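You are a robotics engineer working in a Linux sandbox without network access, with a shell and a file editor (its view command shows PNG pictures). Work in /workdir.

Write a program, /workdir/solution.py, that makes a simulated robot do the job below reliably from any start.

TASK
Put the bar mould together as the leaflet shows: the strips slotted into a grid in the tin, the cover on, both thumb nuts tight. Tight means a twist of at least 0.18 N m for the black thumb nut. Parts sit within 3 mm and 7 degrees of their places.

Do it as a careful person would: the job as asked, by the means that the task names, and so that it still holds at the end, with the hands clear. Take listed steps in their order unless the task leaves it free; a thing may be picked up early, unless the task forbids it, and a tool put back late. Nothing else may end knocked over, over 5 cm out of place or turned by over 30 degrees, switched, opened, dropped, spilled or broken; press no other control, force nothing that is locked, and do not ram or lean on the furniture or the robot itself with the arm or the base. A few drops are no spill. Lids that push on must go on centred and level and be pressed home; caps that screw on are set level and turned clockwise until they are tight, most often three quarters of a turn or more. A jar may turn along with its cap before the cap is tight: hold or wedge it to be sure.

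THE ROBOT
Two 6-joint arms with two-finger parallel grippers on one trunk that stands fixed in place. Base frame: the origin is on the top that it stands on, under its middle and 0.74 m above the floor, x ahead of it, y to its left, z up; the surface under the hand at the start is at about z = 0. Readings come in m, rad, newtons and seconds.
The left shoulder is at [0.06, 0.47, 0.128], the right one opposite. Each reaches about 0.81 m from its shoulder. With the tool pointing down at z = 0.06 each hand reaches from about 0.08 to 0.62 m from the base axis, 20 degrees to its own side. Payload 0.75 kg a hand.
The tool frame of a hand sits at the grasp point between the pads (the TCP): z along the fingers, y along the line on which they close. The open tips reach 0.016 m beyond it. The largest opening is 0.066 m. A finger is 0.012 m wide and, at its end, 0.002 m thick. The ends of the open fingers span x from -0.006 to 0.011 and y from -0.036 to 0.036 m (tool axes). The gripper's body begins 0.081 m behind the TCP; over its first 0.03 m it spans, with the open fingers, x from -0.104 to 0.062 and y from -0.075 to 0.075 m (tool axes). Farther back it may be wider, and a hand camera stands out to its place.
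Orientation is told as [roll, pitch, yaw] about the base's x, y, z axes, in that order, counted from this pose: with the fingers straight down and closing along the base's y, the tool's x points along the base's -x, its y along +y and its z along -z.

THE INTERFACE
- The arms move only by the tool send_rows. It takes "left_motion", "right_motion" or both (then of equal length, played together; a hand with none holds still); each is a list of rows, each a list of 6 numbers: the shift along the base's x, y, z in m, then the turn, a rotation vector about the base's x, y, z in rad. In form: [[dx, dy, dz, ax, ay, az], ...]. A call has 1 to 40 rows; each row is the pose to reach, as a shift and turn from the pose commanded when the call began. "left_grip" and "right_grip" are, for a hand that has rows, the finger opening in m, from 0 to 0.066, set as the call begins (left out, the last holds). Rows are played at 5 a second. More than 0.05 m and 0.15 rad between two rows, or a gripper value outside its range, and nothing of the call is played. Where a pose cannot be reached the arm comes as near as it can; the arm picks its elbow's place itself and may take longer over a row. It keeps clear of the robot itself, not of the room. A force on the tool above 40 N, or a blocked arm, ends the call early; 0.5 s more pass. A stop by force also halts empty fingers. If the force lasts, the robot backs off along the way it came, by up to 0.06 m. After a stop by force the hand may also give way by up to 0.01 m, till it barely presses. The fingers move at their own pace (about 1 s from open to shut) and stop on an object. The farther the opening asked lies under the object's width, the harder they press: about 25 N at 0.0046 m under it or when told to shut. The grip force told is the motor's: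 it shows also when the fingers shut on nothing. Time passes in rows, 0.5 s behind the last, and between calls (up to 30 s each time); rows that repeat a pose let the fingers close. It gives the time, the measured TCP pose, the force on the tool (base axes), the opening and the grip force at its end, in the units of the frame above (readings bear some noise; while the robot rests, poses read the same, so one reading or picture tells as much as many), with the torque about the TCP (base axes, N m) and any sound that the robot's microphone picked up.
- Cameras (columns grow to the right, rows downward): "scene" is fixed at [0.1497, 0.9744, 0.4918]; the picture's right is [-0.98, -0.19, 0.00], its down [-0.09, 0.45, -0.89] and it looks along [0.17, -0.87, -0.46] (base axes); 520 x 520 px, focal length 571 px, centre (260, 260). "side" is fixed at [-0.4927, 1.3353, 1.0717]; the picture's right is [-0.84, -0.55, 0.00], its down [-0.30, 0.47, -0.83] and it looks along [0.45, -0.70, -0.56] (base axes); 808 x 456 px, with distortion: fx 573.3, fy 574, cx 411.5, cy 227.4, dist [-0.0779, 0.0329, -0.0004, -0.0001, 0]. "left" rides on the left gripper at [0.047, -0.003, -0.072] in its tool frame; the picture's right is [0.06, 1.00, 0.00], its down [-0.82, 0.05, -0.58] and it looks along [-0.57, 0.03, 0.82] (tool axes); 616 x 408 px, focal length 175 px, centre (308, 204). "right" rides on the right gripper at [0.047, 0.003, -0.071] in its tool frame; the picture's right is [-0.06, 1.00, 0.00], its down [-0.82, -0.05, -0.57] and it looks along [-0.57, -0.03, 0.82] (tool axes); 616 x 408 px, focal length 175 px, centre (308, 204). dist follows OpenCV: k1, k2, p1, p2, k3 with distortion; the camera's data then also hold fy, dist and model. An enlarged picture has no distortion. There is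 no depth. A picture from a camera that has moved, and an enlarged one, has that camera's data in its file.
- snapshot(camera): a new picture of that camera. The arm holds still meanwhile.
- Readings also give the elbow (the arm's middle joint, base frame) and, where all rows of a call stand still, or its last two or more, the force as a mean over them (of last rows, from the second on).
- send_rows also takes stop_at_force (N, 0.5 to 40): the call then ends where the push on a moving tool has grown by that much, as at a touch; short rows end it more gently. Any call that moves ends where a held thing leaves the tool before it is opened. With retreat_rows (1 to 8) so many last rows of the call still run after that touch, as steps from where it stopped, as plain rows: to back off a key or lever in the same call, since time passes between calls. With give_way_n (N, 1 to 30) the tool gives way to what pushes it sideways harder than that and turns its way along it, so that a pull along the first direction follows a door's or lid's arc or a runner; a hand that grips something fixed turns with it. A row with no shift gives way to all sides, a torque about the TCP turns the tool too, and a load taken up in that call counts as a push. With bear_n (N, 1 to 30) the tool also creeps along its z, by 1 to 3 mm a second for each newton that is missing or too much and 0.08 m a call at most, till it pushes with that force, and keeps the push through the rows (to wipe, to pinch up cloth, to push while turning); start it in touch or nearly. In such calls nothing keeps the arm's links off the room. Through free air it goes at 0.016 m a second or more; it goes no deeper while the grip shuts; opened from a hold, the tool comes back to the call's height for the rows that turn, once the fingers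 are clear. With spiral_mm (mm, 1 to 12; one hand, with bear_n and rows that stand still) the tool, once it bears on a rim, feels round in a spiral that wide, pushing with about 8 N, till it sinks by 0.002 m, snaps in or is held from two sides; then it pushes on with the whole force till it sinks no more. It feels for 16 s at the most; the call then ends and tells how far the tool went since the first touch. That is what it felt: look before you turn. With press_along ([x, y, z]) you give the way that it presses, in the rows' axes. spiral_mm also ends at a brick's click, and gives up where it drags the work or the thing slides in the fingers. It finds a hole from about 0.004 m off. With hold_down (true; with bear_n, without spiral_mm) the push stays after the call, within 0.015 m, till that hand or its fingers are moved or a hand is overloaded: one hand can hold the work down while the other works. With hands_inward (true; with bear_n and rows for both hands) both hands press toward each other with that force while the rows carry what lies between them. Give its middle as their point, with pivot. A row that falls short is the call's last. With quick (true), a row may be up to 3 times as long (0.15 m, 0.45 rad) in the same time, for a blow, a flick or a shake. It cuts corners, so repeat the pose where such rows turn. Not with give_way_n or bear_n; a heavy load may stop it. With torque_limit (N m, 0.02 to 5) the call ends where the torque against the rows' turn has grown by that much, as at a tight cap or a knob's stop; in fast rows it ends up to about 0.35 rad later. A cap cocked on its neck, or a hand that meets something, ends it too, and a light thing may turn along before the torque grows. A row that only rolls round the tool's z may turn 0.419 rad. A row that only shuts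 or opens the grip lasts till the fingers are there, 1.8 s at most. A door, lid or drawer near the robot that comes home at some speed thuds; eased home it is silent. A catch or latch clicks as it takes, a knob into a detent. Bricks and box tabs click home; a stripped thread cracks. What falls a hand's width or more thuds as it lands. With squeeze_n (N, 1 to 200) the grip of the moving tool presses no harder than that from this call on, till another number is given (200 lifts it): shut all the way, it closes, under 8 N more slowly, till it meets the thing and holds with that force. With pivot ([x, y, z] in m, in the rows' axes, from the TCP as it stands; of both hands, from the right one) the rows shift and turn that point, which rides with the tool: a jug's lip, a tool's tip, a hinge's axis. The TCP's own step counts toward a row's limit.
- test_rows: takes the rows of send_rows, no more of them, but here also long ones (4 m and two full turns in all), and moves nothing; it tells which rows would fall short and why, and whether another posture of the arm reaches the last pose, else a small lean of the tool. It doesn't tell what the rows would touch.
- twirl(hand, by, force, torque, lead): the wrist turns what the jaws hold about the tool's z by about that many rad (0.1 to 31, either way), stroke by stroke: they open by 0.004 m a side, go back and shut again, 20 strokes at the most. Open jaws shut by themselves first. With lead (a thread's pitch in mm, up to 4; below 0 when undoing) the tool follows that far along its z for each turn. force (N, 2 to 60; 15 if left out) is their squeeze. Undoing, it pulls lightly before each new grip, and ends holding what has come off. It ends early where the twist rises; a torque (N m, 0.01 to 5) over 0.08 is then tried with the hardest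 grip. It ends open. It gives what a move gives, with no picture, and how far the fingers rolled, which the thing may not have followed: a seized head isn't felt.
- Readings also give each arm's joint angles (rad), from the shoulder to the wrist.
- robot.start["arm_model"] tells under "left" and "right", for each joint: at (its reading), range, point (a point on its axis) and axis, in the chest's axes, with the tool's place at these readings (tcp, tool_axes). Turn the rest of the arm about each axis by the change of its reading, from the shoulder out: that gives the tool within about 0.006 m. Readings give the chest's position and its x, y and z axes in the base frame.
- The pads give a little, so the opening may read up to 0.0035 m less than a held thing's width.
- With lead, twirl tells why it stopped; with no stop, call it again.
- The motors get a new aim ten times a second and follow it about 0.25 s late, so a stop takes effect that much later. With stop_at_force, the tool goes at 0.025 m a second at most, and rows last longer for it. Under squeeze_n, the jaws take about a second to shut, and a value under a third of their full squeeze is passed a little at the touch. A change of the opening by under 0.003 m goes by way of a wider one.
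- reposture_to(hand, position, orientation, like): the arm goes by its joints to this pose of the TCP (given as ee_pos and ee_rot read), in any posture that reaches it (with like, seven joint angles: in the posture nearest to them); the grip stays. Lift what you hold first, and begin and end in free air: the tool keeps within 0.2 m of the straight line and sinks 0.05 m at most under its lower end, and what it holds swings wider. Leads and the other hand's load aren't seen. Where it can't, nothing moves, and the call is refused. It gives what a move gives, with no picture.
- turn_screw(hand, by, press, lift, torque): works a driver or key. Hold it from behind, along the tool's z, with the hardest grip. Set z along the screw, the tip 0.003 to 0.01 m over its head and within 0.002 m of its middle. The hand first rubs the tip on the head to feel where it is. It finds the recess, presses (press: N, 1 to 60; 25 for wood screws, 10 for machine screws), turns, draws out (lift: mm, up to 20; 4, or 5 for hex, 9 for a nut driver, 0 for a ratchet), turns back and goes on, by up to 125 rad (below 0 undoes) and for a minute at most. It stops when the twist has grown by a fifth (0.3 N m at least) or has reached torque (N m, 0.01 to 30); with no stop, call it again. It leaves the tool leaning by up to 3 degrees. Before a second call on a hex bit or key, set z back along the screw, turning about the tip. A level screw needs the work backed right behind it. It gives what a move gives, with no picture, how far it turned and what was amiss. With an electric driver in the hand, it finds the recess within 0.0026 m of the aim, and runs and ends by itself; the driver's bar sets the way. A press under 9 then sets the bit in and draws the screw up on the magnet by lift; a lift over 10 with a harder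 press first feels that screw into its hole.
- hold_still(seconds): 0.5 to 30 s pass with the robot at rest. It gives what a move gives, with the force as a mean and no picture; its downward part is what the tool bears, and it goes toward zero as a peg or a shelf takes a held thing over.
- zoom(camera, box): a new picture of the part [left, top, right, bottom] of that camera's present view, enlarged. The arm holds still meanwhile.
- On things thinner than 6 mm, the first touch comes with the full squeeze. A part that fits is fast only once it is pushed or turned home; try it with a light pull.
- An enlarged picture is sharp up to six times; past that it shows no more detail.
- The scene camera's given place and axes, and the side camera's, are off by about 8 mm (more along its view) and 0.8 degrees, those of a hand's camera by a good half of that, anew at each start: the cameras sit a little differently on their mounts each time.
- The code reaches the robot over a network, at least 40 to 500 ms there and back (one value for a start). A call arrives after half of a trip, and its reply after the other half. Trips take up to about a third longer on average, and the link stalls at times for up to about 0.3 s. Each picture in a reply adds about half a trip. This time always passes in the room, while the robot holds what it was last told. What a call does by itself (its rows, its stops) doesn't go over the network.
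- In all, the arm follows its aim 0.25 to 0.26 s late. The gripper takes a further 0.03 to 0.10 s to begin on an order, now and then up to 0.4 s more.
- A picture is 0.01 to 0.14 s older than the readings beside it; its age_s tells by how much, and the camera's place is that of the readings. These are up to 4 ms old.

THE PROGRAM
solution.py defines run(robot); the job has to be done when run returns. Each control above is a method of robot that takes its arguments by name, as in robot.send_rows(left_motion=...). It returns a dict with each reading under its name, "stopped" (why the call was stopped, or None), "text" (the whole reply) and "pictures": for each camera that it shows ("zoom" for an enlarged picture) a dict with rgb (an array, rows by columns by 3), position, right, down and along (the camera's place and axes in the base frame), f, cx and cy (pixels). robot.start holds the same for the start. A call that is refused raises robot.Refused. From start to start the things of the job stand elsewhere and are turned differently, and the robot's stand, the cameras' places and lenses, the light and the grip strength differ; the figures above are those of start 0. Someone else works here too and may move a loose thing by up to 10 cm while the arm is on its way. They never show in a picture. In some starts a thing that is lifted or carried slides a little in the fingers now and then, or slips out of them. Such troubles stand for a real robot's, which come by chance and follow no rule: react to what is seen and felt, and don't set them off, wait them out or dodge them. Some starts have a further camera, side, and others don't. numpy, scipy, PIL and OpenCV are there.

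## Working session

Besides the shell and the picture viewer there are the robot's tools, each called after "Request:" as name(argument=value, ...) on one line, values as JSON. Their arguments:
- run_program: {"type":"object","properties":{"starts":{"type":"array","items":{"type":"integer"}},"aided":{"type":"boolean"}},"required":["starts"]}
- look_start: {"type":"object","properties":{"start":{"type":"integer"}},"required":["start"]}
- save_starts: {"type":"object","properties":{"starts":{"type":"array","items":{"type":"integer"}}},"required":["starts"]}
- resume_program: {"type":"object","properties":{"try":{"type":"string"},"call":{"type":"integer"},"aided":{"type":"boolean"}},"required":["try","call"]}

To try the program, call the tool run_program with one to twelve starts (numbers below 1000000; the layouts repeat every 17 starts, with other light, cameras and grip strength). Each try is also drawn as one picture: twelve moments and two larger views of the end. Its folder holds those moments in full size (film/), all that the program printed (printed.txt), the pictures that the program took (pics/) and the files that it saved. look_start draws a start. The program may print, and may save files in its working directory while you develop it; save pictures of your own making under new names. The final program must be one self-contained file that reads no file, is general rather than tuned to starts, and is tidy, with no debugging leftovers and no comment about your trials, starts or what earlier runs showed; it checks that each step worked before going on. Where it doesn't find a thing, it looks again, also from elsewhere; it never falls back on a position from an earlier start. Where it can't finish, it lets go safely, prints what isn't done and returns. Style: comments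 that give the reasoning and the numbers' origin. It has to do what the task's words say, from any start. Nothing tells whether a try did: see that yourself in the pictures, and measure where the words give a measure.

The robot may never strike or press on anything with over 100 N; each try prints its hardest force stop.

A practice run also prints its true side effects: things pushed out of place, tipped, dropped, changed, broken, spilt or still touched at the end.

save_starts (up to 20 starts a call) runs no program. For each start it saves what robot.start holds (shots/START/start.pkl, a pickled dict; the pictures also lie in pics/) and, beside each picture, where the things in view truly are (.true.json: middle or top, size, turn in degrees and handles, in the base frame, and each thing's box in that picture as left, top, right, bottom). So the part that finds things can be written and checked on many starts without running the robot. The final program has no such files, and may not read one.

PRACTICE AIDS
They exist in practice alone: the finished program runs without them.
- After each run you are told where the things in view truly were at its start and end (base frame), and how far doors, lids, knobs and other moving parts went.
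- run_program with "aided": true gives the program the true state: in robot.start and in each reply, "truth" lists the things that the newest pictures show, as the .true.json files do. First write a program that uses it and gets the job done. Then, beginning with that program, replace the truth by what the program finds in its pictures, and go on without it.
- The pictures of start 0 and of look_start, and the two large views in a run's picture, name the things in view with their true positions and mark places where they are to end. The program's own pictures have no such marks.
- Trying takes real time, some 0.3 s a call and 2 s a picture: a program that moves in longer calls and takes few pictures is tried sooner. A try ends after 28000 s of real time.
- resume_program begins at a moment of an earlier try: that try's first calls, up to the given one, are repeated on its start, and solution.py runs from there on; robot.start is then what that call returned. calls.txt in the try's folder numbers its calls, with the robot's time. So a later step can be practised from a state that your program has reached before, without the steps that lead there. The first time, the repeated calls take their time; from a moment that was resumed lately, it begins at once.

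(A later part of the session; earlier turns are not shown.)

View /workdir/tmp/a.png

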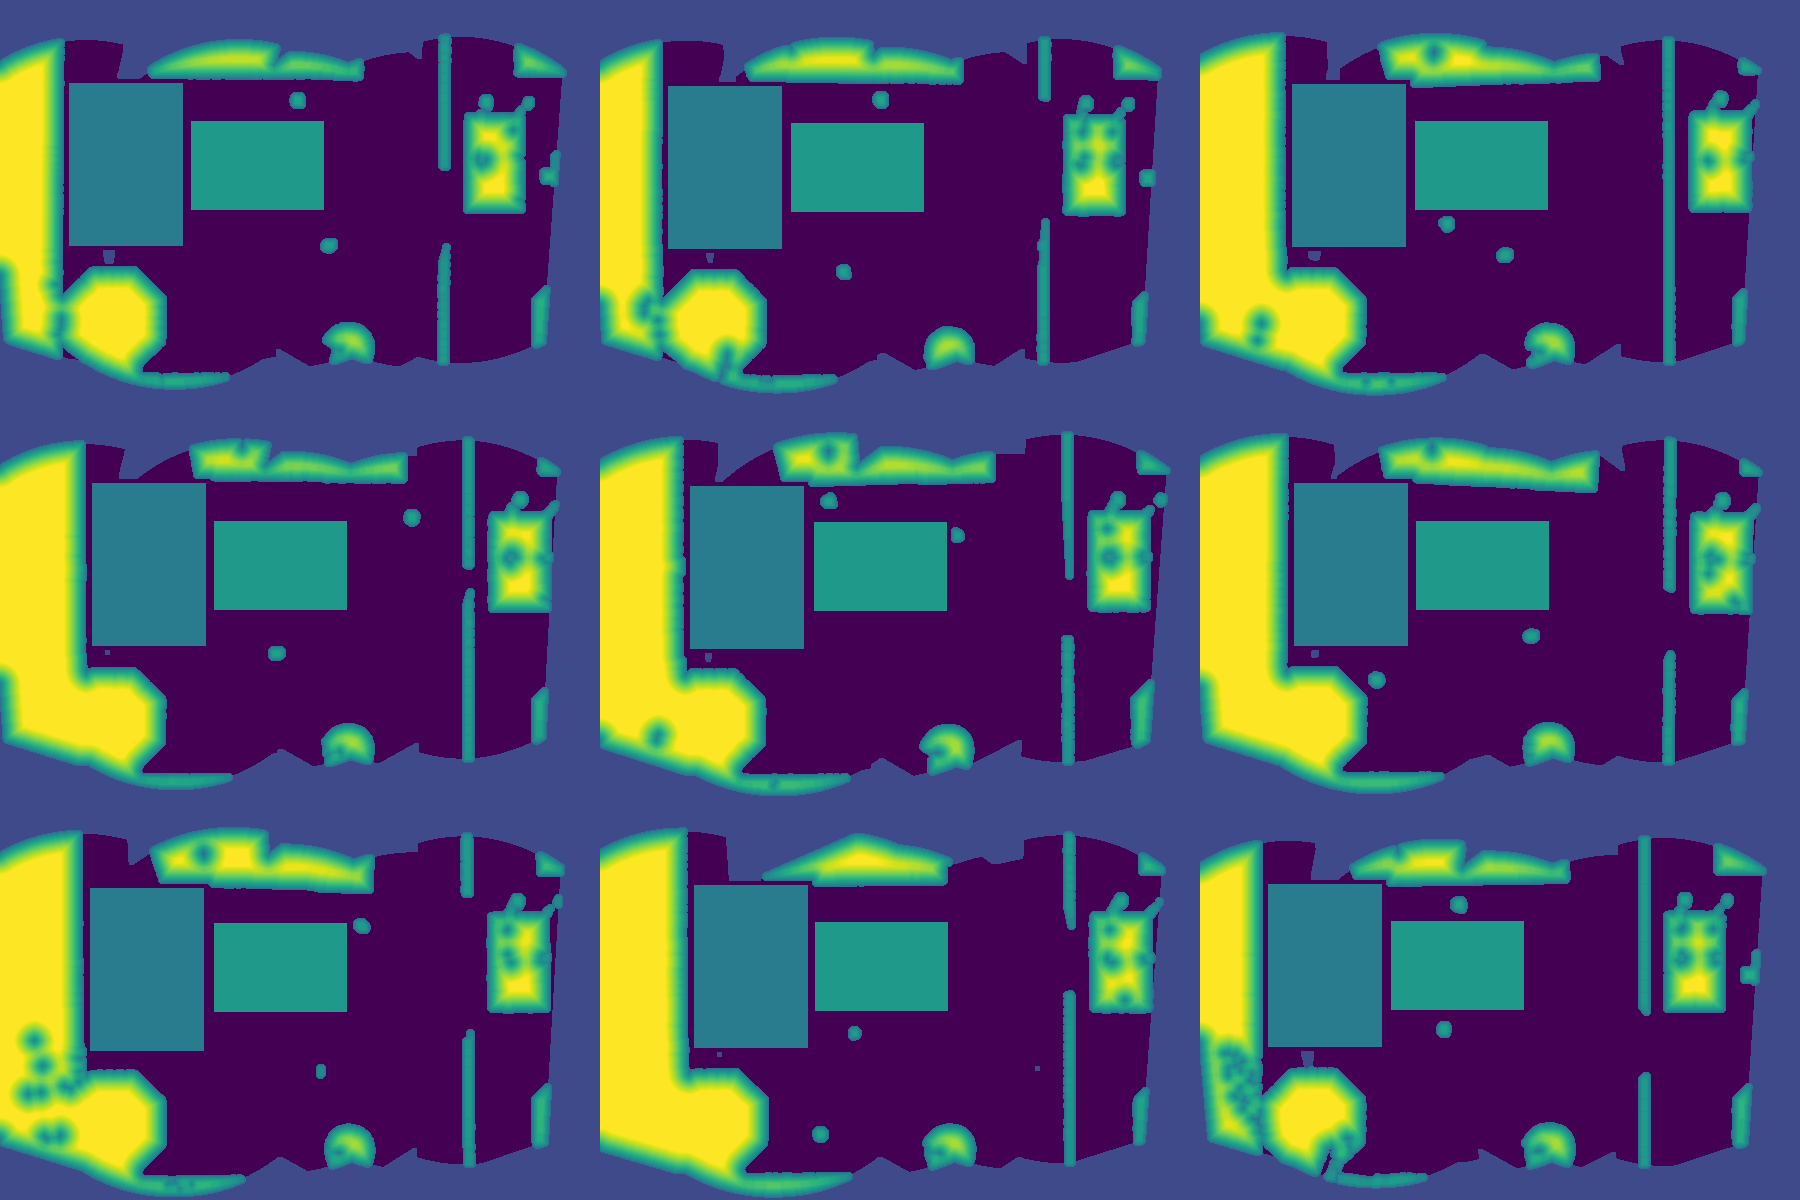

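```bash
cd /workdir; for n in 102 103 104 105 106 107 108 109 110; do grep -E "see|cal" runs/019_start$n/trace.txt | awk '{ if ($2=="cal") printf "cal:%s ",$3; else printf "%s:%s:%s ",$3,$5,$6}'; echo; done; ls runs/010_start5 | head -30; grep -E "see" runs/010_start5/trace.txt | cut -c1-150 | sed -n 13,45p
```

```text
cal:True l:OK:206/206 l:OK:193/193 l:OK:30/32 l:OK:39/40 l:OK:123/123 cal:True r:OK:152/157 r:NO:0/0 
cal:True l:OK:197/197 l:OK:192/192 l:OK:37/44 l:OK:28/38 l:OK:127/127 cal:True r:OK:150/161 r:NO:0/0 
cal:True l:OK:189/191 l:OK:198/198 l:NO:0/0 l:OK:26/26 l:OK:161/161 cal:True r:OK:183/187 r:OK:24/24 
cal:True l:OK:213/215 l:OK:193/193 l:NO:0/0 l:OK:23/23 l:OK:157/157 cal:True r:OK:189/192 r:OK:20/20 
cal:True l:OK:204/207 l:OK:191/191 l:NO:0/0 l:OK:18/18 l:OK:158/158 cal:True r:OK:167/174 r:NO:2/2 
cal:True l:OK:185/200 l:OK:190/199 l:NO:0/0 l:OK:18/24 l:OK:156/162 cal:True r:OK:178/184 r:OK:24/24 
cal:True l:OK:172/172 l:OK:198/198 l:NO:0/0 l:OK:28/28 l:OK:165/165 cal:True r:OK:178/180 r:OK:25/25 
cal:True l:OK:167/189 l:OK:186/197 l:NO:0/0 l:OK:14/22 l:OK:156/168 cal:True r:OK:159/165 r:OK:27/27 
cal:True l:OK:205/205 l:OK:186/186 l:OK:44/53 l:OK:31/41 l:OK:124/124 cal:True r:OK:143/159 r:NO:0/0 
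calls.txt
film
film.png
log.pkl
pics
printed.txt
res.pkl
solution.py
trace.txt
```

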